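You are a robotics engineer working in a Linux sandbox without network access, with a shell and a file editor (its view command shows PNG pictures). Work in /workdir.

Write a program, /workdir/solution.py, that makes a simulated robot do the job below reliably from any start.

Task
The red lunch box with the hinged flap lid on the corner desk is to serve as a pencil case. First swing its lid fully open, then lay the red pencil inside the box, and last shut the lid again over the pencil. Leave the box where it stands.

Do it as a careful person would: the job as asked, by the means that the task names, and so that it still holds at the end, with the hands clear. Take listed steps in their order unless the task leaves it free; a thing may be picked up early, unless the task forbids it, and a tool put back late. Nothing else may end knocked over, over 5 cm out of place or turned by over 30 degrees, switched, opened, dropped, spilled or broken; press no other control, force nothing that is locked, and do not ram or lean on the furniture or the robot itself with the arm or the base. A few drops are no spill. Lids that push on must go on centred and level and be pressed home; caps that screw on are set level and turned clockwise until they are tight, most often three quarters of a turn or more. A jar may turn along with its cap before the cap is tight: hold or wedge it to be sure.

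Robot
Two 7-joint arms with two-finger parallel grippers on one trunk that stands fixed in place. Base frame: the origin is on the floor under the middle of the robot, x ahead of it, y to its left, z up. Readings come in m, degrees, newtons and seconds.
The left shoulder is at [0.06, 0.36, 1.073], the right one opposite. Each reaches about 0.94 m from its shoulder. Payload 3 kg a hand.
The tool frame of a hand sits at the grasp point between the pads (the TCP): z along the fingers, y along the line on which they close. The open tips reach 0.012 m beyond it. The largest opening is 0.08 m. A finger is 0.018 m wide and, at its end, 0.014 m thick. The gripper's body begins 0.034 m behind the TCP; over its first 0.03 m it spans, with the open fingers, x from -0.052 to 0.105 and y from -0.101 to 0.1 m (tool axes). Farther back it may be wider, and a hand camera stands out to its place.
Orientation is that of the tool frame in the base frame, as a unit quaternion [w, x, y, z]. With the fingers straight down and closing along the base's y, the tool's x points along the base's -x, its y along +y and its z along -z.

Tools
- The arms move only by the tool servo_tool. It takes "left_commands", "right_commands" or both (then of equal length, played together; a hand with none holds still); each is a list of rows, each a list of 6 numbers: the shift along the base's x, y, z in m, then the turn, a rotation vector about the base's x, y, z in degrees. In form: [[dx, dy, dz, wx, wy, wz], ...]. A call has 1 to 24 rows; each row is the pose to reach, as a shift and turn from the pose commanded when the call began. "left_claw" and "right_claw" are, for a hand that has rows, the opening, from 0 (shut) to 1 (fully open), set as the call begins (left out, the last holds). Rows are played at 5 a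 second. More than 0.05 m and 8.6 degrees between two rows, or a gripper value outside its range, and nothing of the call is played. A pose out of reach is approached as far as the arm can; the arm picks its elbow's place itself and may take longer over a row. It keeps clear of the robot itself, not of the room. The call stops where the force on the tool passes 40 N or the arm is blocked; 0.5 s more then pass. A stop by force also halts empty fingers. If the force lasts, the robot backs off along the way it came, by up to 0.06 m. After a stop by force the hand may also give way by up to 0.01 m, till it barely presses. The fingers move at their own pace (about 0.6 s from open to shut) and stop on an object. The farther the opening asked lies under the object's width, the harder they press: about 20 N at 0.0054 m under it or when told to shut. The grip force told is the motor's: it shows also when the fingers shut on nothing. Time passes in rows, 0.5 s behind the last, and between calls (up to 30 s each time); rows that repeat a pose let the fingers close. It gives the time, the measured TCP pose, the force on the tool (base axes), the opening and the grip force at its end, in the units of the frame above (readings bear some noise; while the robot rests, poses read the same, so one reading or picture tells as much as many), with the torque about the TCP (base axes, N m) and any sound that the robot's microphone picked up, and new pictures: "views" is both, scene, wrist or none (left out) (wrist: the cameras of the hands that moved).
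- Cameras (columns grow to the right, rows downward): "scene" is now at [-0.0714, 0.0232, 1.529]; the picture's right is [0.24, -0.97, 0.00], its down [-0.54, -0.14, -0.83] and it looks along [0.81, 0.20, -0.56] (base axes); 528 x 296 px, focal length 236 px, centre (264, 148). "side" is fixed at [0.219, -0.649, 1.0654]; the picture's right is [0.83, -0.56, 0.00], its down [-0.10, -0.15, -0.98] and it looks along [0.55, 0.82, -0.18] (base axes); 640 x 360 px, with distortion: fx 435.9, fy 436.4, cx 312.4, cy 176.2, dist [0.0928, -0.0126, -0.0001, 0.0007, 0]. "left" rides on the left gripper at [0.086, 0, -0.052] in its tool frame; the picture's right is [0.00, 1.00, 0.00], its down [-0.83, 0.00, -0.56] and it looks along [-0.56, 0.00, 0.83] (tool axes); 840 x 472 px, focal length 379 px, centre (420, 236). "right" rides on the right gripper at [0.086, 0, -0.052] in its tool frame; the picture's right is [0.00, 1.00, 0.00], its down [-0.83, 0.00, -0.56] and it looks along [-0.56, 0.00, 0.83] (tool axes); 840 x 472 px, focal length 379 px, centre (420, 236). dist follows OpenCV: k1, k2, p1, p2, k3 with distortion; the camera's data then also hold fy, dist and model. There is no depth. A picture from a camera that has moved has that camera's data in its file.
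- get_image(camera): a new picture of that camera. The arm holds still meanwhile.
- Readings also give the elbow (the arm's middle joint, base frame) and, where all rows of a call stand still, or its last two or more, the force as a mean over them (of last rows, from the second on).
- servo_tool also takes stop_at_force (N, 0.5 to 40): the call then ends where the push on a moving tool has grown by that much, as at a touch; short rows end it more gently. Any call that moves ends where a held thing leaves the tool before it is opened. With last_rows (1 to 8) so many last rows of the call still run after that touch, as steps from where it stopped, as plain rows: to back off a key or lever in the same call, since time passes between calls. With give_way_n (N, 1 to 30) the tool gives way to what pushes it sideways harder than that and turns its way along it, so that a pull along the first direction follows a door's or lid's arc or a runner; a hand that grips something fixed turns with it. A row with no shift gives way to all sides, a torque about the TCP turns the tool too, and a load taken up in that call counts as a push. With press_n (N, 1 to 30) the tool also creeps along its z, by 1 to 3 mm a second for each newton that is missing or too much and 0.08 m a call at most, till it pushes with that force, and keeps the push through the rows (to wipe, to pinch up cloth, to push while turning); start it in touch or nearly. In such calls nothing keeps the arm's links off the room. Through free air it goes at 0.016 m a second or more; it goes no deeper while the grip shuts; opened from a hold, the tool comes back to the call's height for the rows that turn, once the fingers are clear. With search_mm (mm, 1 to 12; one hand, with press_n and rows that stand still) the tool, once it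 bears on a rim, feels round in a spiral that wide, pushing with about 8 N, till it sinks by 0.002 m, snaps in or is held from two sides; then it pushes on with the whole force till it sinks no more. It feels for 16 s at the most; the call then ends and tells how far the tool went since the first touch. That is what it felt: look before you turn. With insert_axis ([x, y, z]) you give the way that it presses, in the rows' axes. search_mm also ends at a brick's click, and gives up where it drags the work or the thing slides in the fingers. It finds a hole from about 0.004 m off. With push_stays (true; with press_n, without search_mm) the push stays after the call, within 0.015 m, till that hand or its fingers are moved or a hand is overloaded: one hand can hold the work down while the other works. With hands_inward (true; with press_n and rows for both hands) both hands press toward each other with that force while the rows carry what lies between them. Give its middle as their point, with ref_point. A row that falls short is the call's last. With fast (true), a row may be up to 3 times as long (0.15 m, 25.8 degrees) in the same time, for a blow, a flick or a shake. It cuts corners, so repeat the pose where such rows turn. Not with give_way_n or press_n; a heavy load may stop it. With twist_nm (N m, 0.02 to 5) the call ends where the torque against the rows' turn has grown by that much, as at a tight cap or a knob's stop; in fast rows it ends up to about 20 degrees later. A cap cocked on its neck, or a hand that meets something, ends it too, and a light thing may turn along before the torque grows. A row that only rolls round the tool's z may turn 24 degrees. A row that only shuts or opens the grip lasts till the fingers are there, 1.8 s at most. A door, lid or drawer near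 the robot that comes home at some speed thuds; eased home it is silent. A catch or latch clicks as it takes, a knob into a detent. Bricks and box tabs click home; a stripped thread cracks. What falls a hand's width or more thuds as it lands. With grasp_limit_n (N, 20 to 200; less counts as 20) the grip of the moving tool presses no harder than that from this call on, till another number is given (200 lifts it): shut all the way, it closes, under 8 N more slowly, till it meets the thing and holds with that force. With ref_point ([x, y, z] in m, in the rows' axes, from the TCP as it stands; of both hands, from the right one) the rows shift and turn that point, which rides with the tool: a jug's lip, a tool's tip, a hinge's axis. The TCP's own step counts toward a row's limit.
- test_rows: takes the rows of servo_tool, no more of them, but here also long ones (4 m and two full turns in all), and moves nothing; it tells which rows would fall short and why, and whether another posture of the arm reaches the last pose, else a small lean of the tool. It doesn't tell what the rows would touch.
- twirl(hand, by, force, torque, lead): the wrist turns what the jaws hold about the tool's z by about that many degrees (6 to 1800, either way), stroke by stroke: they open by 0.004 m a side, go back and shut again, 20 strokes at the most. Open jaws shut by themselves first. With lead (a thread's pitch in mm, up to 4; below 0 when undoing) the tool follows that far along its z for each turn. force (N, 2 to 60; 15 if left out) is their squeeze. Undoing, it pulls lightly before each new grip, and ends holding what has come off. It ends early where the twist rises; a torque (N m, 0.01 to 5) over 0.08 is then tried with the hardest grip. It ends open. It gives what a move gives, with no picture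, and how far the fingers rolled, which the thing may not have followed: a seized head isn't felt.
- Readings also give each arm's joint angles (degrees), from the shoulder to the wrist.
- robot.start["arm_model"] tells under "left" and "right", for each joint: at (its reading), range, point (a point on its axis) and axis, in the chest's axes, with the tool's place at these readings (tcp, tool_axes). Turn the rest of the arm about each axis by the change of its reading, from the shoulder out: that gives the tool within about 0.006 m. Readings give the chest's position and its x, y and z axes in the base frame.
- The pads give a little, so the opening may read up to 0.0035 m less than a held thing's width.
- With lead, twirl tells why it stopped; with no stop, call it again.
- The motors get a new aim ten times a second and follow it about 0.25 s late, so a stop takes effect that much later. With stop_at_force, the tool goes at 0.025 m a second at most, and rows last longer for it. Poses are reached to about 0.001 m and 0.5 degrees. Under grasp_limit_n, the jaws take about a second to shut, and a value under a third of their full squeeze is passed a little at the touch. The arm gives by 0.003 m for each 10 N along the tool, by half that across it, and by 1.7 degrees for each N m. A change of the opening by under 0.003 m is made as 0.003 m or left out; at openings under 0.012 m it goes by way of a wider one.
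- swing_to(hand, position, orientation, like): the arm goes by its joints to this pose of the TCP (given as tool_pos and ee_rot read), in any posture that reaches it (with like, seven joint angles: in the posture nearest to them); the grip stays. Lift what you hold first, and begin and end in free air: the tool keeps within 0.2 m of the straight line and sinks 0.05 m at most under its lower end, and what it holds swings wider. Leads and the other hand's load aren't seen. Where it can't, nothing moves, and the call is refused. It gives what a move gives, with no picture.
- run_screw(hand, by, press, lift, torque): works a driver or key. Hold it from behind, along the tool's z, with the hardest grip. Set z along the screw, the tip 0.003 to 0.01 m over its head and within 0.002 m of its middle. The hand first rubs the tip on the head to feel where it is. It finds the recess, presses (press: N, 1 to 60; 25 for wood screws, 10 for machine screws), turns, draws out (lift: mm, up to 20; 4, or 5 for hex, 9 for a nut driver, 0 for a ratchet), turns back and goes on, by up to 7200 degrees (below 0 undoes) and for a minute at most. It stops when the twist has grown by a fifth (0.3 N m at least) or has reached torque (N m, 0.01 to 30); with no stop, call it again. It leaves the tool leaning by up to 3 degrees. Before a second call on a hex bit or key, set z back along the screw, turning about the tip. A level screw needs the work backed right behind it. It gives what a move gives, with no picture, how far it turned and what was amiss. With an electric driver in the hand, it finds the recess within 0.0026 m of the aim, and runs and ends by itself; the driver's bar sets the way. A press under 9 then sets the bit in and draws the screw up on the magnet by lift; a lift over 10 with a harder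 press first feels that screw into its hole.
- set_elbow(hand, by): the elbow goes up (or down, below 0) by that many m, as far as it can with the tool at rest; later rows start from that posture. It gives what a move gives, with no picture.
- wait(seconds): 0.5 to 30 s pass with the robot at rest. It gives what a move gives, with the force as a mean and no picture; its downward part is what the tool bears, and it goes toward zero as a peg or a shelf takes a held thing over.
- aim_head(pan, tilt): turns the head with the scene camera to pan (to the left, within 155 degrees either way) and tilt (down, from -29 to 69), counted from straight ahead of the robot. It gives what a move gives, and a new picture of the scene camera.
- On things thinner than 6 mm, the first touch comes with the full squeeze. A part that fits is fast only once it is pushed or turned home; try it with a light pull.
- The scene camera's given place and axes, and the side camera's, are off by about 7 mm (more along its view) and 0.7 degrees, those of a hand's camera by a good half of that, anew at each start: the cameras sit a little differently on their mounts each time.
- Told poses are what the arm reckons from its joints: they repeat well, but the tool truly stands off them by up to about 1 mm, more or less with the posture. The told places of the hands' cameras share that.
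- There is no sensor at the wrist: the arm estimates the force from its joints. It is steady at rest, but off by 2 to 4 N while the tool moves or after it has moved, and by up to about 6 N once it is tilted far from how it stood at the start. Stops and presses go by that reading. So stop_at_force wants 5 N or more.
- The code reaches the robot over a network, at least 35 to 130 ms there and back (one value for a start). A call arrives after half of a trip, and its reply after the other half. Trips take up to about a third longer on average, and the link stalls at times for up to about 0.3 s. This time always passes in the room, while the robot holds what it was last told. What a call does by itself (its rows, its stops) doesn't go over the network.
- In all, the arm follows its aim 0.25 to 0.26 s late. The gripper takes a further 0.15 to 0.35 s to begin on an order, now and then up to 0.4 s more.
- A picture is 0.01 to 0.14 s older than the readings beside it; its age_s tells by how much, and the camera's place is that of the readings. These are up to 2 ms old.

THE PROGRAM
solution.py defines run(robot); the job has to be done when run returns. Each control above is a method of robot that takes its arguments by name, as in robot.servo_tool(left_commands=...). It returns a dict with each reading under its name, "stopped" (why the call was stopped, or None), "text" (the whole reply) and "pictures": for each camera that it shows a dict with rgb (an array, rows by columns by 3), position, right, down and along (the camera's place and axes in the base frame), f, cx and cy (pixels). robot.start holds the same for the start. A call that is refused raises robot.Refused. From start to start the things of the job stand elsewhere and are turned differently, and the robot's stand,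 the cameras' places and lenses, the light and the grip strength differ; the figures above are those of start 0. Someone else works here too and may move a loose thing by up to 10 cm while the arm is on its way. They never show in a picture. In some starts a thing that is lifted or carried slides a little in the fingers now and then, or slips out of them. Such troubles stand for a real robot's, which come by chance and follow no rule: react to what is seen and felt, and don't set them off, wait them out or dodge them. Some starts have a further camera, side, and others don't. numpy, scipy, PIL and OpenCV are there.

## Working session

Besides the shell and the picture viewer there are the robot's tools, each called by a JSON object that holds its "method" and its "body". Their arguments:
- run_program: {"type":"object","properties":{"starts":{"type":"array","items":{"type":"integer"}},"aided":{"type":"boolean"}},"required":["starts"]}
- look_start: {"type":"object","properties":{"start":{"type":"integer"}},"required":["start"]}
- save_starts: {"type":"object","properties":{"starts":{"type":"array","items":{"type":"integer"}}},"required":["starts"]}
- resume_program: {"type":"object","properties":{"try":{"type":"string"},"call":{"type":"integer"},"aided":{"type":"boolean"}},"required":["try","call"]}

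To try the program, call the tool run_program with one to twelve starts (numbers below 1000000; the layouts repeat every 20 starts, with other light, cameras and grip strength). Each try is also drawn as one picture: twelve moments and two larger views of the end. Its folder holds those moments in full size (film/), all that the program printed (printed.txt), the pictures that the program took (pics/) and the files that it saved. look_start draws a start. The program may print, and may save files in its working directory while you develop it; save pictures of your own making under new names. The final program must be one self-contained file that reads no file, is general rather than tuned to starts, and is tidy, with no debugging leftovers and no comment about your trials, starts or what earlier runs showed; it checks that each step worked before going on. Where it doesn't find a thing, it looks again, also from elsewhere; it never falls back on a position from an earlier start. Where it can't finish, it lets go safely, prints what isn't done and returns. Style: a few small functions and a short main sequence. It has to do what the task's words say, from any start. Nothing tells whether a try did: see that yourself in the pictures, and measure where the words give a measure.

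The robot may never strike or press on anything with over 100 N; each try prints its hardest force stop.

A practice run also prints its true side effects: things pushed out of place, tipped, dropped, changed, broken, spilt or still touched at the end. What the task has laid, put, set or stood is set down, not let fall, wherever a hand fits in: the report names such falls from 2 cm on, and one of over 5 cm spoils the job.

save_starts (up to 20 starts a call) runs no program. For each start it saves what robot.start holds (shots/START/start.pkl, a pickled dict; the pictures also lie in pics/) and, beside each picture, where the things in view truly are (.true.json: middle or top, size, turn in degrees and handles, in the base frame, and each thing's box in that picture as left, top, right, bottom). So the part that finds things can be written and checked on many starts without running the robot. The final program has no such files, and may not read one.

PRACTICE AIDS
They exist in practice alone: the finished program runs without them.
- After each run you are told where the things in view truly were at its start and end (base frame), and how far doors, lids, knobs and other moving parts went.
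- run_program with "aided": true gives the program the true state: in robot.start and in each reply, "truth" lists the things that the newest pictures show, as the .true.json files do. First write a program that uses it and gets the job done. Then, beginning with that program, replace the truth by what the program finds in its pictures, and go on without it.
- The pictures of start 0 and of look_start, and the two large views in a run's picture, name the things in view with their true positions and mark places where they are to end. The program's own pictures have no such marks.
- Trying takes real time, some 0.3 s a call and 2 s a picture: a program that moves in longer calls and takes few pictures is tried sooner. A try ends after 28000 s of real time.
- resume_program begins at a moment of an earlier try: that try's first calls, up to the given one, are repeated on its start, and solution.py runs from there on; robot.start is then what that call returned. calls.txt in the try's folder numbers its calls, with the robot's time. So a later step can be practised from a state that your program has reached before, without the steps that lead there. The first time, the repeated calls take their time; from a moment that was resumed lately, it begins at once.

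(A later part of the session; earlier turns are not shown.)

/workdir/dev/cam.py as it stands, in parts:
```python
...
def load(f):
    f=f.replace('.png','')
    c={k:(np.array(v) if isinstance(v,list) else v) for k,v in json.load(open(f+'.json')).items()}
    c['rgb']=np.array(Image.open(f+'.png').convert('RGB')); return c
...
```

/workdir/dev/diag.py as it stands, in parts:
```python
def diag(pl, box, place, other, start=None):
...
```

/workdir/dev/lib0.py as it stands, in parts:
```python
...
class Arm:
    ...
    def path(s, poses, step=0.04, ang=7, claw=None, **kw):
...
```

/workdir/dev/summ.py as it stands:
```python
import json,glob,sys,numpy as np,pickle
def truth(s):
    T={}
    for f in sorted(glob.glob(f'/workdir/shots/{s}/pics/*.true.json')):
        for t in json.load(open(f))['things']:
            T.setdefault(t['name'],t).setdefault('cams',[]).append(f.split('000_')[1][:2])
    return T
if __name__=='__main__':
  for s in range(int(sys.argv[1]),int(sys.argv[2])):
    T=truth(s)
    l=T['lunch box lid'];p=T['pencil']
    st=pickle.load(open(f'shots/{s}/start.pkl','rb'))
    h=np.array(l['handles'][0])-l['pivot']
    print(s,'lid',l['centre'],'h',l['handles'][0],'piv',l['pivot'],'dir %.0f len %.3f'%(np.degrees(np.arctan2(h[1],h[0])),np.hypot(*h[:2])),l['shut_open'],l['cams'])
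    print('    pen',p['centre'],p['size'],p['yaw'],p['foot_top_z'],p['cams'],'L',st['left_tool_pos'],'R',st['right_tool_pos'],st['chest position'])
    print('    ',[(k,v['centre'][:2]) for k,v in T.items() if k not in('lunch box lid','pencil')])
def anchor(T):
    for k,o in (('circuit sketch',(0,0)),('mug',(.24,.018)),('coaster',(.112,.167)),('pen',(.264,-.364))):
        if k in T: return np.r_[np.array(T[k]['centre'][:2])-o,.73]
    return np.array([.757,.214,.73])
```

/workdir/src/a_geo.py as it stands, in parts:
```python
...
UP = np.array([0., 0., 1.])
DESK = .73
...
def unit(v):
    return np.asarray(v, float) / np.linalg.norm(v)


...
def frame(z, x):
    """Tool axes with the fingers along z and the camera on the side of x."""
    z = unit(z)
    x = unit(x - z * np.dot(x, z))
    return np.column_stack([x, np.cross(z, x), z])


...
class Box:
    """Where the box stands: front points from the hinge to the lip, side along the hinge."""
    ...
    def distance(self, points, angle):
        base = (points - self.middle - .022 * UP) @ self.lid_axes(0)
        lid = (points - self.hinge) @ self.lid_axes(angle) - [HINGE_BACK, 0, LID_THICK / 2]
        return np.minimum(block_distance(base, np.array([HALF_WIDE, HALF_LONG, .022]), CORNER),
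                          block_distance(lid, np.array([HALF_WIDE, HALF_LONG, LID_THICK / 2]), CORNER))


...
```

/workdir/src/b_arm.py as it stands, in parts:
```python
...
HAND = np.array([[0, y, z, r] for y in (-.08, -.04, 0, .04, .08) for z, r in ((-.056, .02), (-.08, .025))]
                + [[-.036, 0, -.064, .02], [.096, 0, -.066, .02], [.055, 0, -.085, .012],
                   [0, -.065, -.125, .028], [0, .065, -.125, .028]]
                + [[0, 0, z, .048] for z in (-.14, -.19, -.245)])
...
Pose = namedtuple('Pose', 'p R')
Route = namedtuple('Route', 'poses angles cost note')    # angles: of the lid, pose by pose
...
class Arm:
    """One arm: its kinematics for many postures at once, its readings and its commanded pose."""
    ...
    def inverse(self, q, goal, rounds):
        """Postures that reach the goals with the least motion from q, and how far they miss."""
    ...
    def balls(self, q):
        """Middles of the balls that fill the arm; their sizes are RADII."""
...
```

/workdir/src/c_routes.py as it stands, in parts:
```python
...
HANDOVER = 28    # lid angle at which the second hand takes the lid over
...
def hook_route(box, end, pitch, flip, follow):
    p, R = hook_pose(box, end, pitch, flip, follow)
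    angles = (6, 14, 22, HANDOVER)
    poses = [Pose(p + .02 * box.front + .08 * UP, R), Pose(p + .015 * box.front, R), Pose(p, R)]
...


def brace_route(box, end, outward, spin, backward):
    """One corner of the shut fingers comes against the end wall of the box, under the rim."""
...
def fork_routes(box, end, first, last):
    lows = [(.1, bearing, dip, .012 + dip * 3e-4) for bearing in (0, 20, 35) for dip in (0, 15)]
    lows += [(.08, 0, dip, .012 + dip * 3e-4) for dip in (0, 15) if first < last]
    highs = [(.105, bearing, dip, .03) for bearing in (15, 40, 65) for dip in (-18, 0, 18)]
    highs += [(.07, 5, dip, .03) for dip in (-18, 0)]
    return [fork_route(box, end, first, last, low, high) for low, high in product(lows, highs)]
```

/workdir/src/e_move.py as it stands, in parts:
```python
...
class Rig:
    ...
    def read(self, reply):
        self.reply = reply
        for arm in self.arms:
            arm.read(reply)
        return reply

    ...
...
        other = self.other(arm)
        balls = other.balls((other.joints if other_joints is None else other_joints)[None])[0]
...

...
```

```bash
cd /workdir; cat src/c_routes.py src/d_see.py src/e_move.py src/f_job.py src/z_dev.py; cat dev/build.sh dev/logs.sh; cat dev/e33.py
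```

```text
# ---------------------------------------------------------------- routes of the hands

HANDOVER = 28    # lid angle at which the second hand takes the lid over


def hook_pose(box, end, pitch, flip, follow, angle=0):
    """Jaws round the lip, the pad nearer to the given end just under it; pitch leans the hand outward."""
    R = lean(box.front, pitch) @ lean(end, 8) @ frame(-UP, flip * box.front)
    ledge = box.hinge + box.lid_axes(angle) @ [.1415 + max(0, pitch - 12) * 3e-4, 0, .0038] - .0033 * end
    R = lean(-box.front, min(angle, 6) + follow * max(angle - 6, 0)) @ R
    return Pose(ledge - R @ [-.009 * flip, 0, -.005], R)


def hook_route(box, end, pitch, flip, follow):
    p, R = hook_pose(box, end, pitch, flip, follow)
    angles = (6, 14, 22, HANDOVER)
    poses = [Pose(p + .02 * box.front + .08 * UP, R), Pose(p + .015 * box.front, R), Pose(p, R)]
    poses += [hook_pose(box, end, pitch, flip, follow, angle) for angle in angles]
    return Route(poses, (0, 0, 0) + angles, abs(pitch) * 6e-4 + (1 - follow) * .004, (pitch, flip, follow))


def brace_route(box, end, outward, spin, backward):
    """One corner of the shut fingers comes against the end wall of the box, under the rim."""
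    camera = end * np.sin(np.radians(spin)) - box.front * np.cos(np.radians(spin))
    R = lean(-box.front, backward) @ lean(end, outward) @ frame(-UP, camera)
    corner = min((R @ [x, y, .012] for x in (-.009, .009) for y in (-.014, .014)), key=end.dot)
    p = box.hinge + .108 * box.front + .107 * end - .007 * UP - corner
    poses = [Pose(p + .07 * end + .06 * UP, R), Pose(p + .02 * end, R), Pose(p, R)]
    return Route(poses, (0, 0, 0), abs(spin - 45) * 1e-4, (outward, spin, backward))


def fork_pose(box, end, angle, radius, bearing, dip, slack, out=0.):
    """Open jaws astride the lid's end: bearing turns them toward the lip, dip out of the lid's plane.

    The lower finger lies at the given radius from the hinge, by slack under the rim.
    """
    radial, _, normal = box.lid_axes(angle).T
    away = end * np.cos(np.radians(bearing)) + radial * np.sin(np.radians(bearing))
    z = -away * np.cos(np.radians(dip)) - normal * np.sin(np.radians(dip))
    skew = np.radians(max(0, 55 - angle))
    R = frame(z, (radial - away * np.dot(radial, away)) * np.cos(skew) + normal * np.sin(skew))
    across = R[:, 1] * np.sign(R[:, 1] @ normal)
    finger = box.hinge + radius * radial + (HALF_LONG - CORNER) * end + .012 * away - slack * normal
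    return Pose(finger + .04 * across - out * z, R)


def fork_route(box, end, first, last, low, high):
    """Carries the lid from one angle to the other; low and high: fork_pose's shape at the two extremes."""
    def pose(angle, out=0.):
        share = max(0, (angle - HANDOVER) / (LID_OPEN - HANDOVER))
        return fork_pose(box, end, angle, *(np.array(low) * (1 - share) + np.array(high) * share), out)
    angles = np.linspace(first, last, 10)
    poses = [pose(first, .07), pose(first, .04)] + [pose(angle) for angle in angles] + [pose(last, .05)]
    cost = (abs(low[2]) + abs(high[2])) * 2e-4 + (.1 - low[0]) * .05
    return Route(poses, np.r_[first, first, angles, last], cost, (low, high))


def fork_routes(box, end, first, last):
    lows = [(.1, bearing, dip, .012 + dip * 3e-4) for bearing in (0, 20, 35) for dip in (0, 15)]
    lows += [(.08, 0, dip, .012 + dip * 3e-4) for dip in (0, 15) if first < last]
    highs = [(.105, bearing, dip, .03) for bearing in (15, 40, 65) for dip in (-18, 0, 18)]
    highs += [(.07, 5, dip, .03) for dip in (-18, 0)]
    return [fork_route(box, end, first, last, low, high) for low, high in product(lows, highs)]


# ---------------------------------------------------------------- seeing

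def camera_axes(view):
    return np.column_stack([view['right'], view['down'], view['along']])


def project(view, points):
    local = (points - view['position']) @ camera_axes(view)
    return local[..., :2] / np.maximum(local[..., 2:], 1e-3) * view['f'] + [view['cx'], view['cy']]


def sample(image, pixels):
    pixels = pixels.astype(np.float32)
    return cv2.remap(image, pixels[..., 0], pixels[..., 1], cv2.INTER_LINEAR)


def top_view(view, middle, half, height, cell):
    """The picture laid onto a level square, and the place of each of its cells."""
    steps = np.arange(-half, half, cell)
    x, y = np.meshgrid(middle[0] + steps, middle[1] + steps, indexing='ij')
    places = np.dstack([x, y, np.full_like(x, height)])
    return sample(view['rgb'], project(view, places)), places


def tinted(rgb, low, high, saturation):
    """Mask of the pixels whose hue lies between low and high degrees, red being 0."""
    hue, strength, value = cv2.split(cv2.cvtColor(rgb.astype(np.float32) / 255, cv2.COLOR_RGB2HSV))
    hue = (hue + 180) % 360 - 180
    return ((low < hue) & (hue < high) & (strength > saturation) & (value > .15)).astype(np.uint8)


def patches(mask, opening=1):
    mask = cv2.morphologyEx(mask, cv2.MORPH_OPEN, np.ones((opening, opening), np.uint8))
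    count, labels = cv2.connectedComponents(mask)
    return [labels == i for i in range(1, count)]


def find_desk_corner(view, middle):
    """The near left corner of the wooden top on which the box stands."""
    rgb, places = top_view(view, middle, .9, DESK, .005)
    around = np.linalg.norm(places - middle, axis=2) < .25
    top = max(patches(tinted(rgb, 22, 46, .3), 5), key=lambda patch: (patch & around).sum(), default=None)
    if top is None:
        return None
    points = places[top & (places[..., 0] < middle[0])]
    left = np.percentile(points[:, 1], 99.5)
    return np.array([points[points[:, 1] > left - .015, 0].min(), left, DESK])


# ---------------------------------------------------------------- moving

def twist(a, b):
    return Rotation.from_matrix(b.R @ a.R.T).as_rotvec(degrees=True)


def between(a, b, share):
    return Pose(a.p + (b.p - a.p) * share, Rotation.from_rotvec(twist(a, b) * share, degrees=True).as_matrix() @ a.R)


def shifted(pose, shift):
    return Pose(pose.p + shift, pose.R)


class Rig:
    """The robot with its two arms, and the place of the desk."""

    def __init__(self, robot):
        self.robot = robot
        self.arms = Arm(robot.start, 'left'), Arm(robot.start, 'right')
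        self.corner = None
        self.reply = robot.start

    def other(self, arm):
        return self.arms[arm is self.arms[0]]

    def read(self, reply):
        self.reply = reply
        for arm in self.arms:
            arm.read(reply)
        return reply

    def look(self, camera):
        return self.robot.get_image(camera=camera)['pictures'][camera]

    def move(self, paths, step=.03, claw=None, **options):
        """Leads each arm through its poses; False where a force or the arm's reach ended the move."""
        rows = {arm: [arm.aim] for arm in paths}
        for goals in zip(*paths.values()):
            legs = [(rows[arm][-1], goal) for arm, goal in zip(paths, goals)]
            span = max(max(np.linalg.norm(b.p - a.p), np.linalg.norm(twist(a, b)) * .004) for a, b in legs)
            count = int(span / step) + 1
            for arm, (a, b) in zip(paths, legs):
                rows[arm] += [between(a, b, (i + 1) / count) for i in range(count)]
        for first in range(1, len(rows[arm]), 24):
            for arm in paths:
                part = rows[arm][first:first + 24]
                options[arm.side + '_commands'] = [[*(pose.p - arm.aim.p), *twist(arm.aim, pose)] for pose in part]
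                if claw is not None:
                    options[arm.side + '_claw'] = min(claw / .08, 1)
                arm.aim = part[-1]
            reply = self.read(self.robot.servo_tool(**options))
            if reply['stopped'] or 'out of reach' in reply['text']:
                log('   !!', reply['stopped'], [l for l in reply['text'].split('\n') if 'reach' in l])  #DEV
                for arm in self.arms if reply['stopped'] else paths:
                    arm.aim = arm.pose
                return False
        return True

    def lead(self, arm, poses, **options):
        if not self.move({arm: poses}, **options):
            raise Failed(f'the {arm.side} hand was stopped on its way')

    def grip(self, arm, width, **options):
        self.move({arm: [arm.aim] * 4}, claw=width, **options)

    def plan(self, arm, routes, box, other_joints=None, start=None, handover=False):
        other = self.other(arm)
        balls = other.balls((other.joints if other_joints is None else other_joints)[None])[0]
        return arm.plan(routes, box, self.corner, balls, start, handover)

    def set_out(self, plan, **options):
        """Goes through free air to the first pose of a plan."""
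        self.lead(plan.arm, plan.way + plan.route.poses[:1], **options)


# ---------------------------------------------------------------- the job

def park(rig, arm, box, angle):
    side = np.sign(arm.points[0, 1])
    routes = [Route([Pose(np.array([x, side * y, 1.02]), frame(-UP, turn(UP, yaw) @ [-1, 0, 0]))], [angle], 0, None)
              for x, y in ((.36, .36), (.33, .22)) for yaw in (0, 90)]
    plan = rig.plan(arm, routes, box)
    log('park', arm.side, round(plan.score, 3))  #DEV
    rig.set_out(plan)


def plan_opening(rig, box):
    """Which hand lifts the lip, and at which end the other one holds the box and takes the lid over."""
    choices = []
    for arm, end in product(rig.arms, (box.side, -box.side)):
        helper = rig.other(arm)
        for flip in (1, -1):
            hook = rig.plan(arm, [hook_route(box, end, pitch, flip, follow)
                                  for pitch in (-8, 0, 8, 15, 22) for follow in (1, .5, 0)], box)
            if hook.score > -.03:
                brace = rig.plan(helper, [brace_route(box, end, *slant, backward)
                                          for slant in ((38, 30), (42, 45), (50, 60)) for backward in (0, 10, 20, 28)], box, hook.postures[2])
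                choices.append((min(hook.score, brace.score) + .002 * flip, end, hook, brace))
    return max(choices, key=lambda choice: choice[0])


def free_catch(rig, box, end, hook, brace, squeeze):
    lifter, holder = hook.arm, brace.arm
    rig.lead(lifter, hook.route.poses[1:2], step=.02)
    rig.lead(lifter, hook.route.poses[2:3], step=.004)
    rig.grip(lifter, .05, grasp_limit_n=200)
    rig.set_out(brace, claw=0)
    rig.lead(holder, brace.route.poses[1:2], step=.02)
    rig.lead(holder, brace.route.poses[2:3], step=.005)
    rest, level = holder.force.copy(), lifter.force[2]
    inward = .15 * box.front - end
    def strain(push, sink, angle):
        goals = {lifter: [shifted(hook_pose(box, end, *hook.route.note, angle), -.4 * push * inward)],
                 holder: [shifted(brace.route.poses[2], .6 * push * inward - .004 * end - sink * UP)]}
        any(rig.move(goals, step=.002) for _ in range(3))
        B = np.array([box.front, end, UP])  #DEV
        log(f'  {push:.3f} {sink:.3f} {angle}', 'H', np.round(B @ (holder.force - rest), 1), 'L', np.round(B @ lifter.force, 1), lifter.width, state(rig))  #DEV
    push = sink = 0
    while (holder.force - rest) @ end < squeeze - 5 and lifter.width > .052 and push < .05:
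        push += .005
        strain(push, 0, 0)
    pulls = [0]
    for angle in (0, 0, 0, 1, 2, 3, 4, 5, 6, 7, 8, 9):
        load = holder.force - rest
        push += np.clip((squeeze - load @ end) / 1500, -.002, .002)
        sink += np.clip((.75 * squeeze - load[2]) / 3000, 0, .003 if angle == 0 else .0006)
        strain(push, sink, angle)
        pulls.append(level - lifter.force[2])
        if angle >= 3 and pulls[-1] < max(4, max(pulls) - 6):
            break
    strain(0, .004, angle)
    rig.grip(lifter, .064)
    rig.lead(holder, brace.route.poses[1::-1])


def swing(rig, arm, poses):
    rig.lead(arm, poses, step=.015)


def open_lid(rig, box):
    score, end, hook, brace = plan_opening(rig, box)
    lifter, holder = hook.arm, brace.arm
    log('plan', lifter.side, np.round(end, 2), round(hook.score, 3), hook.route.note, round(brace.score, 3), brace.route.note)  #DEV
    rig.set_out(hook, claw=.08)
    free_catch(rig, box, end, hook, brace, 27)
    if thing(rig, 'lunch box lid')['now'] < 1.5: raise Failed('catch')
    swing(rig, lifter, hook.route.poses[4:])
    log('up', lifter.width, state(rig))  #DEV
    box = true_box(rig)
    fork = rig.plan(holder, fork_routes(box, end, HANDOVER, LID_OPEN), box, handover=True)
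    log('fork', round(fork.score, 3), fork.route.note)  #DEV
    rig.set_out(fork, claw=.08)
    swing(rig, holder, fork.route.poses[1:3])
    log('in', state(rig))  #DEV
    rig.grip(lifter, .08)
    log('let go', state(rig))  #DEV
    if thing(rig, 'lunch box lid')['now'] < 10: raise Failed('handover')
    away = shifted(lifter.aim, .025 * box.front)
    rig.lead(lifter, [away], step=.01)
    rig.lead(lifter, [shifted(away, .02 * box.front + .05 * UP)])
    park(rig, lifter, box, HANDOVER)
    log('parked', state(rig))  #DEV
    for pose in fork.route.poses[3:]:
        swing(rig, holder, [pose])
        log('    sw', state(rig))  #DEV
    park(rig, holder, box, LID_OPEN)


def shut_lid(rig, box):
    fork = max((rig.plan(arm, [route for end in (box.side, -box.side) for route in fork_routes(box, end, LID_OPEN, 15)], box)
                for arm in rig.arms), key=lambda plan: plan.score)
    log('shut', fork.arm.side, round(fork.score, 3), fork.route.note)  #DEV
    rig.set_out(fork, claw=.08)
    for pose in fork.route.poses[1:]:
        swing(rig, fork.arm, [pose])
        log('    sw', state(rig))  #DEV
    park(rig, fork.arm, box, 0)


def run(robot):
    rig = Rig(robot)
    box = true_box(rig)
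    rig.corner = find_desk_corner(robot.start['pictures']['scene'], box.middle)
    try:
        for arm in rig.arms:
            park(rig, arm, box, 0)
        open_lid(rig, box)
        shut_lid(rig, true_box(rig))
    except Failed as failure:
        log('FAILED', failure)
    log('end', state(rig))


def log(*a):
    print(*a, file=open('log.txt', 'a'))
    if a[0] in ('FAILED', 'end'): print(*a)
def thing(rig, name):
    return next((t for t in rig.reply.get('truth', []) if t['name'] == name), None)
def state(rig):
    l, b = thing(rig, 'lunch box lid'), thing(rig, 'lunch box')
    snd = [x[:60] for x in rig.reply.get('text', '').split('\n') if 'click' in x or 'thud' in x]
    return (l and (l['now'], l['pivot']), b and (b['yaw'], b.get('tilt', '>15')), *snd)
def true_box(rig):
    l = thing(rig, 'lunch box lid'); ax = np.array(l['axis']); n = unit(np.cross(UP, ax) * [1, 1, 0])
    b = thing(rig, 'lunch box')
    if l['now'] < 60: n = unit((np.array(l['handles'][0]) - l['pivot']) * [1, 1, 0])
    return Box(*(np.array(l['pivot']) + HINGE_BACK * n)[:2], np.arctan2(n[1], n[0]))
np.set_printoptions(suppress=True, linewidth=200)
#!/bin/bash
cd /workdir; cat src/[a-z]_*.py > solution.py; python3 -m py_compile solution.py
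#!/bin/bash
cd /workdir; for d in $(ls -d runs/* | tail -${1:-1}); do echo "== $d"; grep -E -- "${2:-.}" $d/log.txt | cut -c1-${3:-190}; done
def run(robot):
    rig = Rig(robot); box = true_box(rig)
    rig.corner = find_desk_corner(robot.start['pictures']['scene'], box.middle)
    for arm in rig.arms: park(rig, arm, box, 0)
    score, end, hook, brace = plan_opening(rig, box)
    lifter, holder = hook.arm, brace.arm
    rig.set_out(hook, claw=.08)
    rig.lead(lifter, hook.route.poses[1:2], step=.02); rig.lead(lifter, hook.route.poses[2:3], step=.004)
    rig.grip(lifter, .05, grasp_limit_n=200)
    rig.set_out(brace, claw=0)
    inward = .35 * box.front - end; B = np.array([box.front, end, UP])
    for o in TESTS:
        route = brace_route(box, end, *o[:3]); top = shifted(route.poses[2], UP * o[3] - box.front * o[4])
        if not rig.move({holder: [shifted(top, .025 * end)], lifter: [hook.route.poses[2]]}): continue
        rig.move({holder: [top]}, step=.005); rest = holder.force.copy(); push = .012; out = []
        corner = min((np.array([x, y, .012]) for x in (-.009, .009) for y in (-.014, .014)), key=lambda v: end @ top.R @ v)
        def strain(sink):
            rig.move({lifter: [shifted(hook.route.poses[2], -.4 * push * inward)], holder: [shifted(top, .6 * push * inward - .004 * end - sink * UP)]}, step=.002)
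            return B @ (holder.force - rest)
        f = strain(0)
        for k in range(1):
            push += np.clip((20 - f[1]) / 1000, -.005, .01); f = strain(0)
        for sink in (.004, .007, .0095, .012, .0145, .017, .02):
            f = strain(sink); push += np.clip((20 - f[1]) / 1500, -.002, .002)
            c = B @ (holder.pose.p + holder.pose.R @ corner - box.hinge) * 1000; out.append(f'{f[0]:.0f},{f[1]:.0f},{f[2]:.0f}@{c[0]:.0f},{c[1]:.1f},{c[2]:.0f} ')
        log(o, np.round(top.R.T @ (-end * .989 + UP * .148), 2), *out, lifter.width, state(rig)[1])
        rig.move({holder: [shifted(top, .025 * end - .015 * UP)], lifter: [hook.route.poses[2]]}, step=.005)
        if lifter.width < .052: break
    rig.grip(lifter, .08)
TESTS = [(38, 30, 10, .003, .02), (38, 30, 10, .003, .012), (50, 60, 10, .003, .012), (38, 30, 10, .003, .006), (38, 30, 10, .003, 0)]
```

```bash
cd /workdir; ls -lt --time-style=full-iso runs | head -30; ls runs/042_start13 runs/042_start13/film; tail -3 runs/042_start13/calls.txt | cut -c1-200; tail -3 runs/042_start15/calls.txt | cut -c1-200; nproc; free -g
```

```text
total 184
drwxr-xr-x 4 agent agent 4096 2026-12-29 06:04:53.956140119 +0000 042_start15
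drwxr-xr-x 4 agent agent 4096 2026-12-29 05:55:17.468112559 +0000 042_start13
drwxr-xr-x 4 agent agent 4096 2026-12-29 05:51:12.768100861 +0000 041_start16
drwxr-xr-x 4 agent agent 4096 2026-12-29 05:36:48.424059540 +0000 040_start16
drwxr-xr-x 4 agent agent 4096 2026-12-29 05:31:56.332045576 +0000 039_start15
drwxr-xr-x 4 agent agent 4096 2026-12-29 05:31:16.752043684 +0000 039_start2
drwxr-xr-x 4 agent agent 4096 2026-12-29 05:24:03.760022984 +0000 038_start2
drwxr-xr-x 4 agent agent 4096 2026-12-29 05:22:21.132018078 +0000 038_start15
drwxr-xr-x 4 agent agent 4096 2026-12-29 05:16:29.012001244 +0000 037_start5
drwxr-xr-x 4 agent agent 4096 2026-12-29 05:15:07.915997367 +0000 037_start15
drwxr-xr-x 4 agent agent 4096 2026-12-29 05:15:01.403997056 +0000 037_start2
drwxr-xr-x 4 agent agent 4096 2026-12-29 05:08:33.395978507 +0000 036_start2
drwxr-xr-x 4 agent agent 4096 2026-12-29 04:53:54.815936505 +0000 035_start19
drwxr-xr-x 4 agent agent 4096 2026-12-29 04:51:35.019929822 +0000 034_start19
drwxr-xr-x 4 agent agent 4096 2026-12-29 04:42:50.287904737 +0000 033_start19
drwxr-xr-x 4 agent agent 4096 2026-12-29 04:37:11.971888563 +0000 032_start19
drwxr-xr-x 4 agent agent 4096 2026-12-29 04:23:08.799848254 +0000 031_start19
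drwxr-xr-x 4 agent agent 4096 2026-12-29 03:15:38.955654646 +0000 030_start19
drwxr-xr-x 2 agent agent 4096 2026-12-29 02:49:43.763580298 +0000 029_start19
drwxr-xr-x 2 agent agent 4096 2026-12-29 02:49:40.115580124 +0000 025_start19
drwxr-xr-x 2 agent agent 4096 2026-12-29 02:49:40.111580123 +0000 024_start19
drwxr-xr-x 2 agent agent 4096 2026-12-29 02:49:40.103580123 +0000 028_start19
drwxr-xr-x 2 agent agent 4096 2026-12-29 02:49:40.099580123 +0000 027_start19
drwxr-xr-x 2 agent agent 4096 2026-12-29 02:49:40.091580123 +0000 026_start19
drwxr-xr-x 2 agent agent 4096 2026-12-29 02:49:35.459579901 +0000 021_start19
drwxr-xr-x 2 agent agent 4096 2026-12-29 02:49:35.451579901 +0000 022_start19
drwxr-xr-x 2 agent agent 4096 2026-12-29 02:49:35.447579901 +0000 023_start19
drwxr-xr-x 2 agent agent 4096 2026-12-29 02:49:35.443579900 +0000 020_start19
drwxr-xr-x 2 agent agent 4096 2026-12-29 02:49:33.607579813 +0000 017_start19
runs/042_start13:
calls.txt
film
film.png
log.txt
pics
printed.txt
solution.py

runs/042_start13/film:
00_0s.png
01_6s.png
02_6s.png
03_14s.png
04_24s.png
05_24s.png
06_30s.png
07_30s.png
08_35s.png
09_41s.png
10_41s.png
11_41s.png
18 37.9 s servo_tool
19 39.4 s servo_tool
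20 40.9 s servo_tool
67 107.0 s servo_tool
68 109.0 s servo_tool
69 110.8 s servo_tool
2
               total        used        free      shared  buff/cache   available
Mem:               3           0           3           0           0           3
Swap:              0           0           0
```

View /workdir/start0/pics/000_right.png

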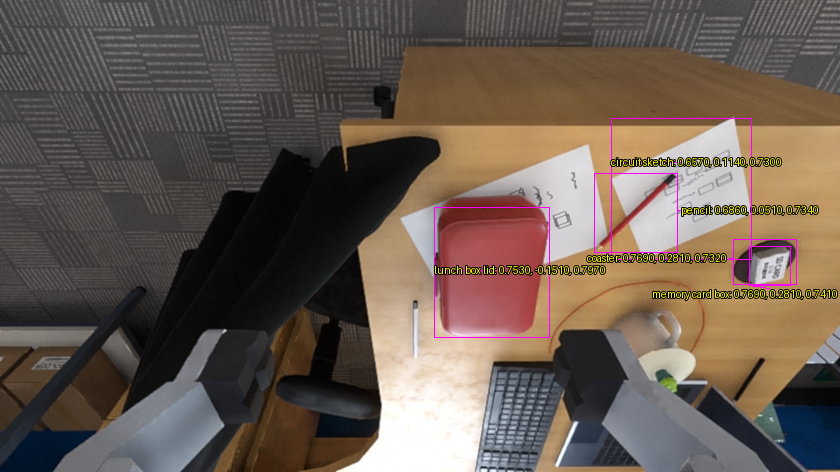

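```bash
cd /workdir; bash dev/logs.sh 3 . 330; cat dev/t.py
```

```text
== runs/041_start16
park left 0.019
park right 0.017
(32, 0, 18, -0.001, 0.012) [-0.05 -0.91  0.4 ] [-6 20  4] [ 98  99 -11] [-7 23 12] [ 98  98 -11] [-3 19 14] [ 99  99 -13] 0.0587 (-152.0, 0)
(32, 0, 18, 0.002, 0.012) [-0.05 -0.91  0.4 ] [-6 21  5] [ 98 100  -8] [-8 20 10] [ 98 100 -10] [-6 22 15] [ 98 100 -10] 0.0576 (-152.0, 0)
(32, 0, 18, -0.005, 0.012) [-0.05 -0.91  0.4 ] [-7 19  3] [ 97 100 -16] [-6 20  6] [ 98  99 -18] [-6 19  8] [ 98  99 -20] 0.0554 (-151.0, 1)
(32, 0, 0, 0, 0.012) [-0.   -0.92  0.4 ] [-9 20  5] [ 98  98 -10] [-7 22 10] [ 98  97 -12] [-7 18 12] [ 98  97 -15] 0.0554 (-150.0, 0)
(32, 15, 10, 0, 0.012) [-0.26 -0.88  0.4 ] [-8 22 11] [99 98 -8] [-9 22 15] [99 98 -8] [-7 21 16] [ 99  98 -11] 0.0554 (-150.0, 0)
(32, 30, 10, 0, 0.012) [-0.48 -0.78  0.4 ] [-8 20  9] [99 98 -8] [-7 22 16] [98 97 -8] [-6 22 15] [ 99  97 -10] 0.0554 (-150.0, 0)
(38, 30, 10, 0, 0.012) [-0.46 -0.74  0.49] [-7 20 11] [98 98 -7] [-7 22 16] [99 97 -8] [-4 21 14] [100  98 -12] 0.0554 (-150.0, 0)
(25, 30, 10, 0, 0.012) [-0.5  -0.82  0.29] [-10  21  11] [98 98 -7] [-8 22 16] [98 98 -8] [-6 20 15] [ 99  97 -11] 0.0554 (-150.0, 0)
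(32, -15, 10, 0, 0.012) [ 0.21 -0.89  0.4 ] [-7 21 12] [98 99 -7] [-8 23 18] [99 99 -8] [-5 18 16] [ 99  99 -11] 0.0554 (-150.0, 0)
   !! stopped in row 5 (left hand): the held thing left the tool; the commanded pose is now the measured one []
== runs/042_start13
park left 0.018
park right 0.018
   !! stopped in row 2 (left hand): the force on the tool passed its limit at 40 N (the readings are from after the stop); the commanded pose is now the measured one []
(38, 30, 10, 0.003, 0.02) [-0.46  0.74  0.49] -8,21,7@91,98.9,-5  -6,21,9@91,98.6,-6  -6,20,12@91,98.9,-6  -6,20,13@92,98.6,-8  -1,0,-1@92,100.9,-11  -9,25,15@92,97.5,-14  -8,21,15@92,98.3,-16  0.0574 (-15.0, 1)
   !! stopped in row 6 (right hand): the held thing left the tool; the commanded pose is now the measured one []
== runs/042_start15
park left 0.018
park right 0.017
   !! stopped in row 2 (left hand): the force on the tool passed its limit at 40 N (the readings are from after the stop); the commanded pose is now the measured one []
   !! stopped in row 9 (left hand): the force on the tool passed its limit at 40 N (the readings are from after the stop); the commanded pose is now the measured one []
(38, 30, 10, 0.003, 0.02) [-0.46 -0.74  0.49] -11,18,8@90,97.0,-7  -13,20,13@90,96.4,-8  -13,20,14@91,96.1,-8  -11,18,14@91,96.1,-11  -2,-0,1@92,97.7,-12  -3,5,3@91,97.2,-14  -14,28,20@93,93.9,-17  0.0559 (112.0, 1)
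(38, 30, 10, 0.003, 0.012) [-0.46 -0.74  0.49] -11,20,7@98,97.1,-7  -11,21,11@98,96.8,-8  -11,20,13@99,97.1,-9  -11,22,16@99,96.5,-10  -9,20,15@99,97.3,-12  -9,19,14@100,97.0,-15  -8,20,14@101,97.0,-18  0.0559 (112.0, 2)
   !! stopped in row 4 (left hand): the force on the tool passed its limit at 40 N (the readings are from after the stop); the commanded pose is now the measured one []
   !! stopped in row 2 (left hand): the force on the tool passed its limit at 40 N (the readings are from after the stop); the commanded pose is now the measured one []
   !! stopped in row 9 (left hand): the force on the tool passed its limit at 44 N (the readings are from after the stop); the commanded pose is now the measured one []
(50, 60, 10, 0.003, 0.012) [-0.66 -0.35  0.66] -10,20,13@99,99.0,-4  -12,20,18@99,99.0,-5  -11,19,21@100,98.9,-5  -15,21,26@100,98.5,-6  -13,19,30@100,98.4,-6  -3,4,1@100,99.7,-7  -3,3,-2@99,100.0,-10  0.0555 (111.0, 2)
(38, 30, 10, 0.003, 0.006) [-0.46 -0.74  0.49] -11,20,6@105,98.4,-4  -11,20,9@105,98.1,-5  -11,20,11@106,98.1,-7  -11,20,13@107,98.0,-9  -10,21,14@107,97.9,-10  -9,20,15@108,98.5,-11  -9,21,18@108,98.2,-13  0.0559 (110.0, 2)
   !! stopped in row 2 (left hand): the force on the tool passed its limit at 40 N (the readings are from after the stop); the commanded pose is now the measured one []
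(38, 30, 10, 0.003, 0) [-0.46 -0.74  0.49] -9,20,7@112,98.5,-5  -10,20,12@112,98.4,-5  -11,21,14@113,98.2,-6  -10,21,17@113,97.9,-7  -10,19,19@113,98.3,-8  -10,20,19@114,98.1,-9  2,-5,2@116,98.9,-18  0.0555 (112.0, 2)
import sys,pickle,time; sys.path.insert(0,'dev')
from summ import truth,anchor
for f in ('a_geo','b_arm','c_routes'): exec(open(f'src/{f}.py').read())
exec(open('dev/diag.py').read())
np.set_printoptions(suppress=True,precision=0,linewidth=200)
for s in map(int,sys.argv[1:]):
    st=pickle.load(open(f'shots/{s}/start.pkl','rb')); l=truth(s)['lunch box lid']
    h=np.array(l['handles'][0])-l['pivot']; hd=np.arctan2(h[1],h[0]); c=np.array(l['pivot'][:2])+.071*unit(h[:2])
    box=Box(*c,hd); place=anchor(truth(s))+[-.112,.379,0]
    arms=[Arm(st,'left'),Arm(st,'right')]
    for a,y in zip(arms,(.33,-.33)):
        a.joints=a.inverse(a.zero[None],Pose(np.array([.38,y,1.05]),frame(-UP,np.array([-1.,0,0]))),30)[0][0]
    print('start',s,'dir',round(np.degrees(hd))); t0=time.time()
    for (A,B),sg in product((arms,arms[::-1]),(1,-1)):
        end=box.side*sg
        hk=A.plan([hook_route(box,end,p,k,f) for k in (1,-1) for p in (-8,0,8,15,22) for f in (1,.5,0)],box,place,B.balls(B.joints[None])[0])
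        msg=f'  hook {A.side:5s} end {np.degrees(np.arctan2(end[1],end[0])):5.0f} {hk.score*1000:5.0f} {hk.route.note} '+diag(hk,box,place,B.balls(B.joints[None])[0])
        if hk.score>-.03:
            br=B.plan([brace_route(box,end,o,b) for o in (26,32,36) for b in (10,18,26)],box,place,A.balls(hk.postures[2][None])[0])
            msg+=f' brace {br.score*1000:5.0f} {br.route.note} '+diag(br,box,place,A.balls(hk.postures[2][None])[0])
            if br.score>-.03:
                fk=B.plan(fork_routes(box,end,HANDOVER,105),box,place,A.balls(A.joints[None])[0])
                msg+=f' fork {fk.score*1000:5.0f} {fk.route.note} '+diag(fk,box,place,A.balls(A.joints[None])[0])
        if hk.score>-.03 and br.score>-.1: print(msg)
```

```bash
cd /workdir; cat dev/diag.py; cat > dev/c1.py <<'E'
for f in ('a_geo','b_arm','c_routes'): exec(open(f'src/{f}.py').read())
box=Box(0,0,0); end=box.side
pts=np.array([[x,y,z] for x in (-.02,.02) for y in np.linspace(-.1,.1,11) for z in (-.036,)]+[[x,y,z] for x in (-.03,.03) for y in np.linspace(-.1,.1,11) for z in (-.06,-.1)]+[[-.052,y,z] for y in (-.015,.015) for z in (-.048,-.08)])
for o in [(32,0,18),(38,30,10),(42,45,10),(45,45,0),(45,45,20),(50,60,0),(50,60,10),(50,60,20),(50,60,28),(40,60,10),(35,60,10),(40,75,10),(50,75,10),(40,90,10),(50,90,10),(60,90,10),(50,120,10),(45,135,10),(45,-45,10),(45,-60,10)]:
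    p,R=brace_route(box,end,*o).poses[2]; p=p-.004*end-.01*box.front
    P=p+pts@R.T; B=p+HAND[:,:3]@R.T
    print(o,'desk',round(min(P[:,2].min(),(B[:,2]-HAND[:,3]).min())-DESK,3),'lid0/4/8',[round(min(box.distance(P,a).min(),(box.distance(B,a)-HAND[:,3]).min()),3) for a in (0,4,8)], 'z',np.round(R[:,2],2),'x',np.round(R[:,0],2),'y',np.round(R[:,1],2))
E
python3 dev/c1.py
```

```text
def diag(pl, box, place, other, start=None):
    A=pl.arm; q=(A.joints if start is None else start)[None]; worst=[]
    ang=[pl.route.angles[0]]*len(pl.way)+list(pl.route.angles)
    for i,(g,a) in enumerate(zip(pl.way+list(pl.route.poses),ang)):
        q,miss=A.inverse(q,g,4); free=i<=len(pl.way)
        balls=A.balls(q); body=slice(None if free else -3); p=(balls-place)[0]
        T=dict(miss=-5*miss+(miss<1e-3),reach=2*(WRIST_REACH-np.linalg.norm(balls[:,7]-balls[:,0],axis=1)),joint=np.minimum(q-A.low,A.high-q)[0]/500,
          pillar=(rod_distance(balls[:,6:],A.points[0]-.4*UP,A.points[0])-RADII[6:]-.12)[0],
          fold=(np.linalg.norm(balls[:,10:,None]-balls[:,None,2:6],axis=3)-RADII[10:,None]-RADII[2:6])[0]+.02,
          apart=(np.linalg.norm(balls[:,body,None]-other,axis=3)-RADII[body,None]-RADII)[0],
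          desk=(p[:,2]-RADII)[body], room=(room_distance(balls,place)-RADII)[0,body]+1e-6, near=(box.distance(balls,a)-RADII)[0,body]+(-.005 if free else .015))
        for k,v in T.items():
            j=np.unravel_index(np.argmin(v),v.shape); worst.append((round(float(v.min())*1000),k,i-len(pl.way),tuple(map(int,j)),balls[0,j[0]]-place if k=='room' else None))
    out={}
    for w in sorted(worst,key=lambda w:w[0]): out.setdefault(w[1],w)
    return ' '.join(f'{w[1]}{w[0]}@{w[2]}{w[3]}'+('' if w[4] is None else str(np.round(w[4]*100))) for w in list(out.values())[:2])
(32, 0, 18) desk 0.01 lid0/4/8 [np.float64(0.006), np.float64(0.002), np.float64(0.001)] z [ 0.26 -0.53 -0.81] x [-0.95  0.   -0.31] y [ 0.16  0.85 -0.5 ]
(38, 30, 10) desk 0.012 lid0/4/8 [np.float64(0.01), np.float64(0.009), np.float64(0.007)] z [ 0.14 -0.62 -0.78] x [-0.8   0.39 -0.45] y [ 0.58  0.68 -0.44]
(42, 45, 10) desk 0.008 lid0/4/8 [np.float64(0.012), np.float64(0.011), np.float64(0.008)] z [ 0.13 -0.67 -0.73] x [-0.61  0.53 -0.59] y [ 0.78  0.53 -0.34]
(45, 45, 0) desk 0.0 lid0/4/8 [np.float64(0.02), np.float64(0.016), np.float64(0.014)] z [ 0.   -0.71 -0.71] x [-0.71  0.5  -0.5 ] y [ 0.71  0.5  -0.5 ]
(45, 45, 20) desk -0.008 lid0/4/8 [np.float64(0.005), np.float64(0.004), np.float64(0.002)] z [ 0.24 -0.71 -0.66] x [-0.49  0.5  -0.71] y [ 0.84  0.5  -0.23]
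(50, 60, 0) desk -0.007 lid0/4/8 [np.float64(0.023), np.float64(0.02), np.float64(0.017)] z [ 0.   -0.77 -0.64] x [-0.5   0.56 -0.66] y [ 0.87  0.32 -0.38]
(50, 60, 10) desk -0.014 lid0/4/8 [np.float64(0.017), np.float64(0.016), np.float64(0.013)] z [ 0.11 -0.77 -0.63] x [-0.38  0.56 -0.74] y [ 0.92  0.32 -0.23]
(50, 60, 20) desk -0.019 lid0/4/8 [np.float64(0.009), np.float64(0.008), np.float64(0.007)] z [ 0.22 -0.77 -0.6 ] x [-0.24  0.56 -0.79] y [ 0.94  0.32 -0.06]
(50, 60, 28) desk -0.023 lid0/4/8 [np.float64(0.009), np.float64(0.008), np.float64(0.008)] z [ 0.3  -0.77 -0.57] x [-0.13  0.56 -0.82] y [0.94 0.32 0.07]
(40, 60, 10) desk 0.008 lid0/4/8 [np.float64(0.01), np.float64(0.009), np.float64(0.007)] z [ 0.13 -0.64 -0.75] x [-0.4   0.66 -0.64] y [ 0.91  0.38 -0.17]
(35, 60, 10) desk 0.019 lid0/4/8 [np.float64(0.007), np.float64(0.006), np.float64(0.004)] z [ 0.14 -0.57 -0.81] x [-0.41  0.71 -0.58] y [ 0.9   0.41 -0.13]
(40, 75, 10) desk 0.008 lid0/4/8 [np.float64(0.01), np.float64(0.009), np.float64(0.008)] z [ 0.13 -0.64 -0.75] x [-0.15  0.74 -0.66] y [0.98 0.2  0.  ]
(50, 75, 10) desk -0.014 lid0/4/8 [np.float64(0.017), np.float64(0.017), np.float64(0.017)] z [ 0.11 -0.77 -0.63] x [-0.13  0.62 -0.77] y [ 0.99  0.17 -0.03]
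(40, 90, 10) desk 0.013 lid0/4/8 [np.float64(0.02), np.float64(0.02), np.float64(0.017)] z [ 0.13 -0.64 -0.75] x [ 0.11  0.77 -0.63] y [0.98 0.   0.17]
(50, 90, 10) desk -0.009 lid0/4/8 [np.float64(0.028), np.float64(0.027), np.float64(0.023)] z [ 0.11 -0.77 -0.63] x [ 0.13  0.64 -0.75] y [0.98 0.   0.17]
(60, 90, 10) desk -0.031 lid0/4/8 [np.float64(0.034), np.float64(0.034), np.float64(0.032)] z [ 0.09 -0.87 -0.49] x [ 0.15  0.5  -0.85] y [0.98 0.   0.17]
(50, 120, 10) desk -0.008 lid0/4/8 [np.float64(0.024), np.float64(0.021), np.float64(0.019)] z [ 0.11 -0.77 -0.63] x [ 0.61  0.56 -0.57] y [ 0.79 -0.32  0.53]
(45, 135, 10) desk -0.009 lid0/4/8 [np.float64(0.021), np.float64(0.016), np.float64(0.013)] z [ 0.12 -0.71 -0.7 ] x [ 0.78  0.5  -0.37] y [ 0.61 -0.5   0.62]
(45, -45, 10) desk -0.009 lid0/4/8 [np.float64(0.021), np.float64(0.016), np.float64(0.013)] z [ 0.12 -0.71 -0.7 ] x [-0.78 -0.5   0.37] y [-0.61  0.5  -0.62]
(45, -60, 10) desk -0.0 lid0/4/8 [np.float64(0.022), np.float64(0.018), np.float64(0.015)] z [ 0.12 -0.71 -0.7 ] x [-0.6  -0.61  0.52] y [-0.79  0.35 -0.5 ]
```

```bash
cd /workdir; python3 - <<'E'
import re
s=open('src/c_routes.py').read()
s=s.replace("p = box.hinge + .108 * box.front + .107 * end - .007 * UP - corner","p = box.hinge + .103 * box.front + .107 * end - .005 * UP - corner")
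s=s.replace("return Route(poses, (0, 0, 0), abs(spin - 45) * 1e-4, (outward, spin, backward))","return Route(poses, (0, 0, 0), abs(backward - 10) * 1e-4, (outward, spin, backward))\n\n\ndef brace_routes(box, end):\n    return [brace_route(box, end, *slant, backward)\n            for slant in ((34, 15), (36, 30), (37, 45), (36, 65), (37, 90)) for backward in (0, 10, 20)]")
open('src/c_routes.py','w').write(s)
E
cat > dev/t.py <<'E'
import sys,pickle,time; sys.path.insert(0,'dev')
from summ import truth,anchor
for f in ('a_geo','b_arm','c_routes'): exec(open(f'src/{f}.py').read())
exec(open('dev/diag.py').read())
np.set_printoptions(suppress=True,precision=0,linewidth=200)
for s in map(int,sys.argv[1:]):
    st=pickle.load(open(f'shots/{s}/start.pkl','rb')); l=truth(s)['lunch box lid']
    h=np.array(l['handles'][0])-l['pivot']; hd=np.arctan2(h[1],h[0]); c=np.array(l['pivot'][:2])+.071*unit(h[:2])
    box=Box(*c,hd); place=anchor(truth(s))+[-.112,.379,0]
    arms=[Arm(st,'left'),Arm(st,'right')]
    for a,y in zip(arms,(.33,-.33)):
        a.joints=a.inverse(a.zero[None],Pose(np.array([.38,y,1.05]),frame(-UP,np.array([-1.,0,0]))),30)[0][0]
    t0=time.time(); out=[]
    for (A,B),sg,k in product((arms,arms[::-1]),(1,-1),(1,-1)):
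        end=box.side*sg
        hk=A.plan([hook_route(box,end,p,k,f) for p in (-8,0,8,15,22) for f in (1,.5,0)],box,place,B.balls(B.joints[None])[0])
        msg=f'{A.side[0]} end {np.degrees(np.arctan2(end[1],end[0])):4.0f} {hk.score*1000:3.0f} {hk.route.note} '
        if hk.score>-.05:
            br=B.plan(brace_routes(box,end),box,place,A.balls(hk.postures[2][None])[0])
            msg+=f' brace {br.score*1000:3.0f} {br.route.note} '+diag(br,box,place,A.balls(hk.postures[2][None])[0])
            if br.score>-.05:
                fk=B.plan(fork_routes(box,end,HANDOVER,105),box,place,A.balls(hk.postures[-1][None])[0],br.postures[0],True)
                msg+=f' fork {fk.score*1000:3.0f} '+diag(fk,box,place,A.balls(hk.postures[-1][None])[0],br.postures[0])
                out.append((min(hk.score,br.score),msg))
    print('start',s,'dir',round(np.degrees(hd)),np.round(c*100), max(out)[1] if out else None)
E
time python3 dev/t.py $(seq 0 19)
```

```text
start 0 dir -87 [ 75. -15.] r end -177  10 (0, 1, 1)  brace  15 (37, 45, 10) apart19@-1(20, 9) desk20@1(21,) fork   7 apart-57@8(21, 9) desk23@-8(28,)
start 1 dir -96 [ 87. -10.] r end  174   5 (22, -1, 0.5)  brace  27 (36, 30, 10) desk30@1(21,) room30@1(21,)[  0. -52.   5.] fork  12 apart12@6(21, 9) near22@0(29,)
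start 2 dir -106 [ 75. -11.] r end  164  10 (0, 1, 1)  brace  24 (34, 15, 10) desk27@1(10,) room27@1(10,)[ -9. -58.   5.] fork   7 apart-40@9(24, 9) desk15@-8(28,)
start 3 dir 31 [77. -5.] None
start 4 dir -167 [ 79. -19.] r end  103  10 (0, 1, 1)  brace  19 (34, 15, 0) desk24@1(10,) room24@1(10,)[  9. -41.   4.] fork -11 miss-17@12(0,) apart-1@6(21, 24)
start 5 dir 90 [66.  5.] l end  180  10 (0, 1, 1)  brace  22 (36, 30, 10) apart25@2(20, 11) desk30@1(21,) fork  12 apart-30@7(21, 8) desk14@-8(30,)
start 6 dir 165 [ 64. -11.] l end -105  10 (0, 1, 1)  brace  17 (37, 90, 10) apart20@2(20, 11) room20@2(21,)[  4. -82.   4.] fork   7 apart-6@6(21, 23) near22@-4(30,)
start 7 dir 84 [71. -9.] l end  174   9 (0, 1, 1)  brace  21 (34, 15, 20) desk26@1(21,) room26@1(21,)[ -9. -68.   5.] fork  -8 apart-39@7(21, 8) desk-1@-7(30,)
start 8 dir 147 [ 81. -14.] l end -123   4 (22, 1, 0)  brace  19 (36, 65, 0) desk24@1(21,) room24@1(21,)[  2. -84.   4.] fork  10 near16@-4(30,) apart16@2(21, 11)
start 9 dir 136 [70. -4.] l end -134  10 (0, 1, 1)  brace  17 (37, 90, 10) apart20@2(20, 11) desk22@1(21,) fork -39 desk-32@-7(28,) room-32@-7(28,)[-10. -81.  -1.]
start 10 dir 45 [ 76. -20.] r end  135  10 (0, -1, 1)  brace  18 (37, 90, 10) apart20@2(20, 19) desk22@1(21,) fork  -1 apart-66@10(21, 7) miss-5@10(0,)
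start 11 dir -84 [ 68. -12.] r end -174  10 (0, 1, 1)  brace  14 (34, 15, 20) apart19@0(19, 9) desk26@1(21,) fork   7 apart-49@7(21, 9) desk24@-8(28,)
start 12 dir -115 [ 55. -21.] r end  155  11 (0, 1, 1)  brace  23 (34, 15, 10) desk27@1(10,) room27@1(10,)[-13. -60.   5.] fork  15 apart-15@7(21, 9) desk18@-8(28,)
start 13 dir -100 [ 77. -16.] r end  170  10 (0, 1, 1)  brace  22 (34, 15, 20) desk26@1(21,) room26@1(21,)[ -1. -49.   5.] fork   5 apart-48@7(21, 9) desk8@-7(28,)
start 14 dir 60 [72. -5.] r end  150   9 (0, -1, 1)  brace  15 (37, 90, 20) joint19@0(5,) apart21@2(25, 9) fork -18 apart-61@10(22, 9) miss-11@12(0,)
start 15 dir 19 [ 71. -14.] r end  109  10 (0, -1, 1)  brace  23 (36, 30, 10) apart25@2(20, 19) desk30@1(21,) fork   7 apart4@6(21, 24) room20@0(8,)[ 11. -29.  25.]
start 16 dir 115 [72.  4.] l end -155  10 (0, 1, 1)  brace  24 (34, 15, 10) miss-16@-2(0,) desk27@1(18,) fork  -4 apart-37@8(21, 26) near18@-9(28,)
start 17 dir 91 [84. -2.] l end -179  -5 (22, 1, 0)  brace  27 (36, 30, 10) desk30@1(21,) room30@1(21,)[  2. -67.   5.] fork   0 apart3@2(21, 11) desk10@-7(30,)
start 18 dir 63 [ 75. -21.] r end  153  10 (0, -1, 1)  brace  11 (37, 90, 20) apart15@2(25, 9) desk24@1(21,) fork  -5 apart-54@9(21, 7) miss-10@12(0,)
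start 19 dir 178 [ 70. -11.] r end   88  10 (0, 1, 1)  brace  15 (34, 15, 0) room21@-7(24,)[ 10. -28.  32.] desk24@1(10,) fork   3 apart-6@8(18, 19) room12@-11(21,)[ 26. -37.  11.]
real	2m11.453s
user	2m6.369s
sys	0m4.998s
```

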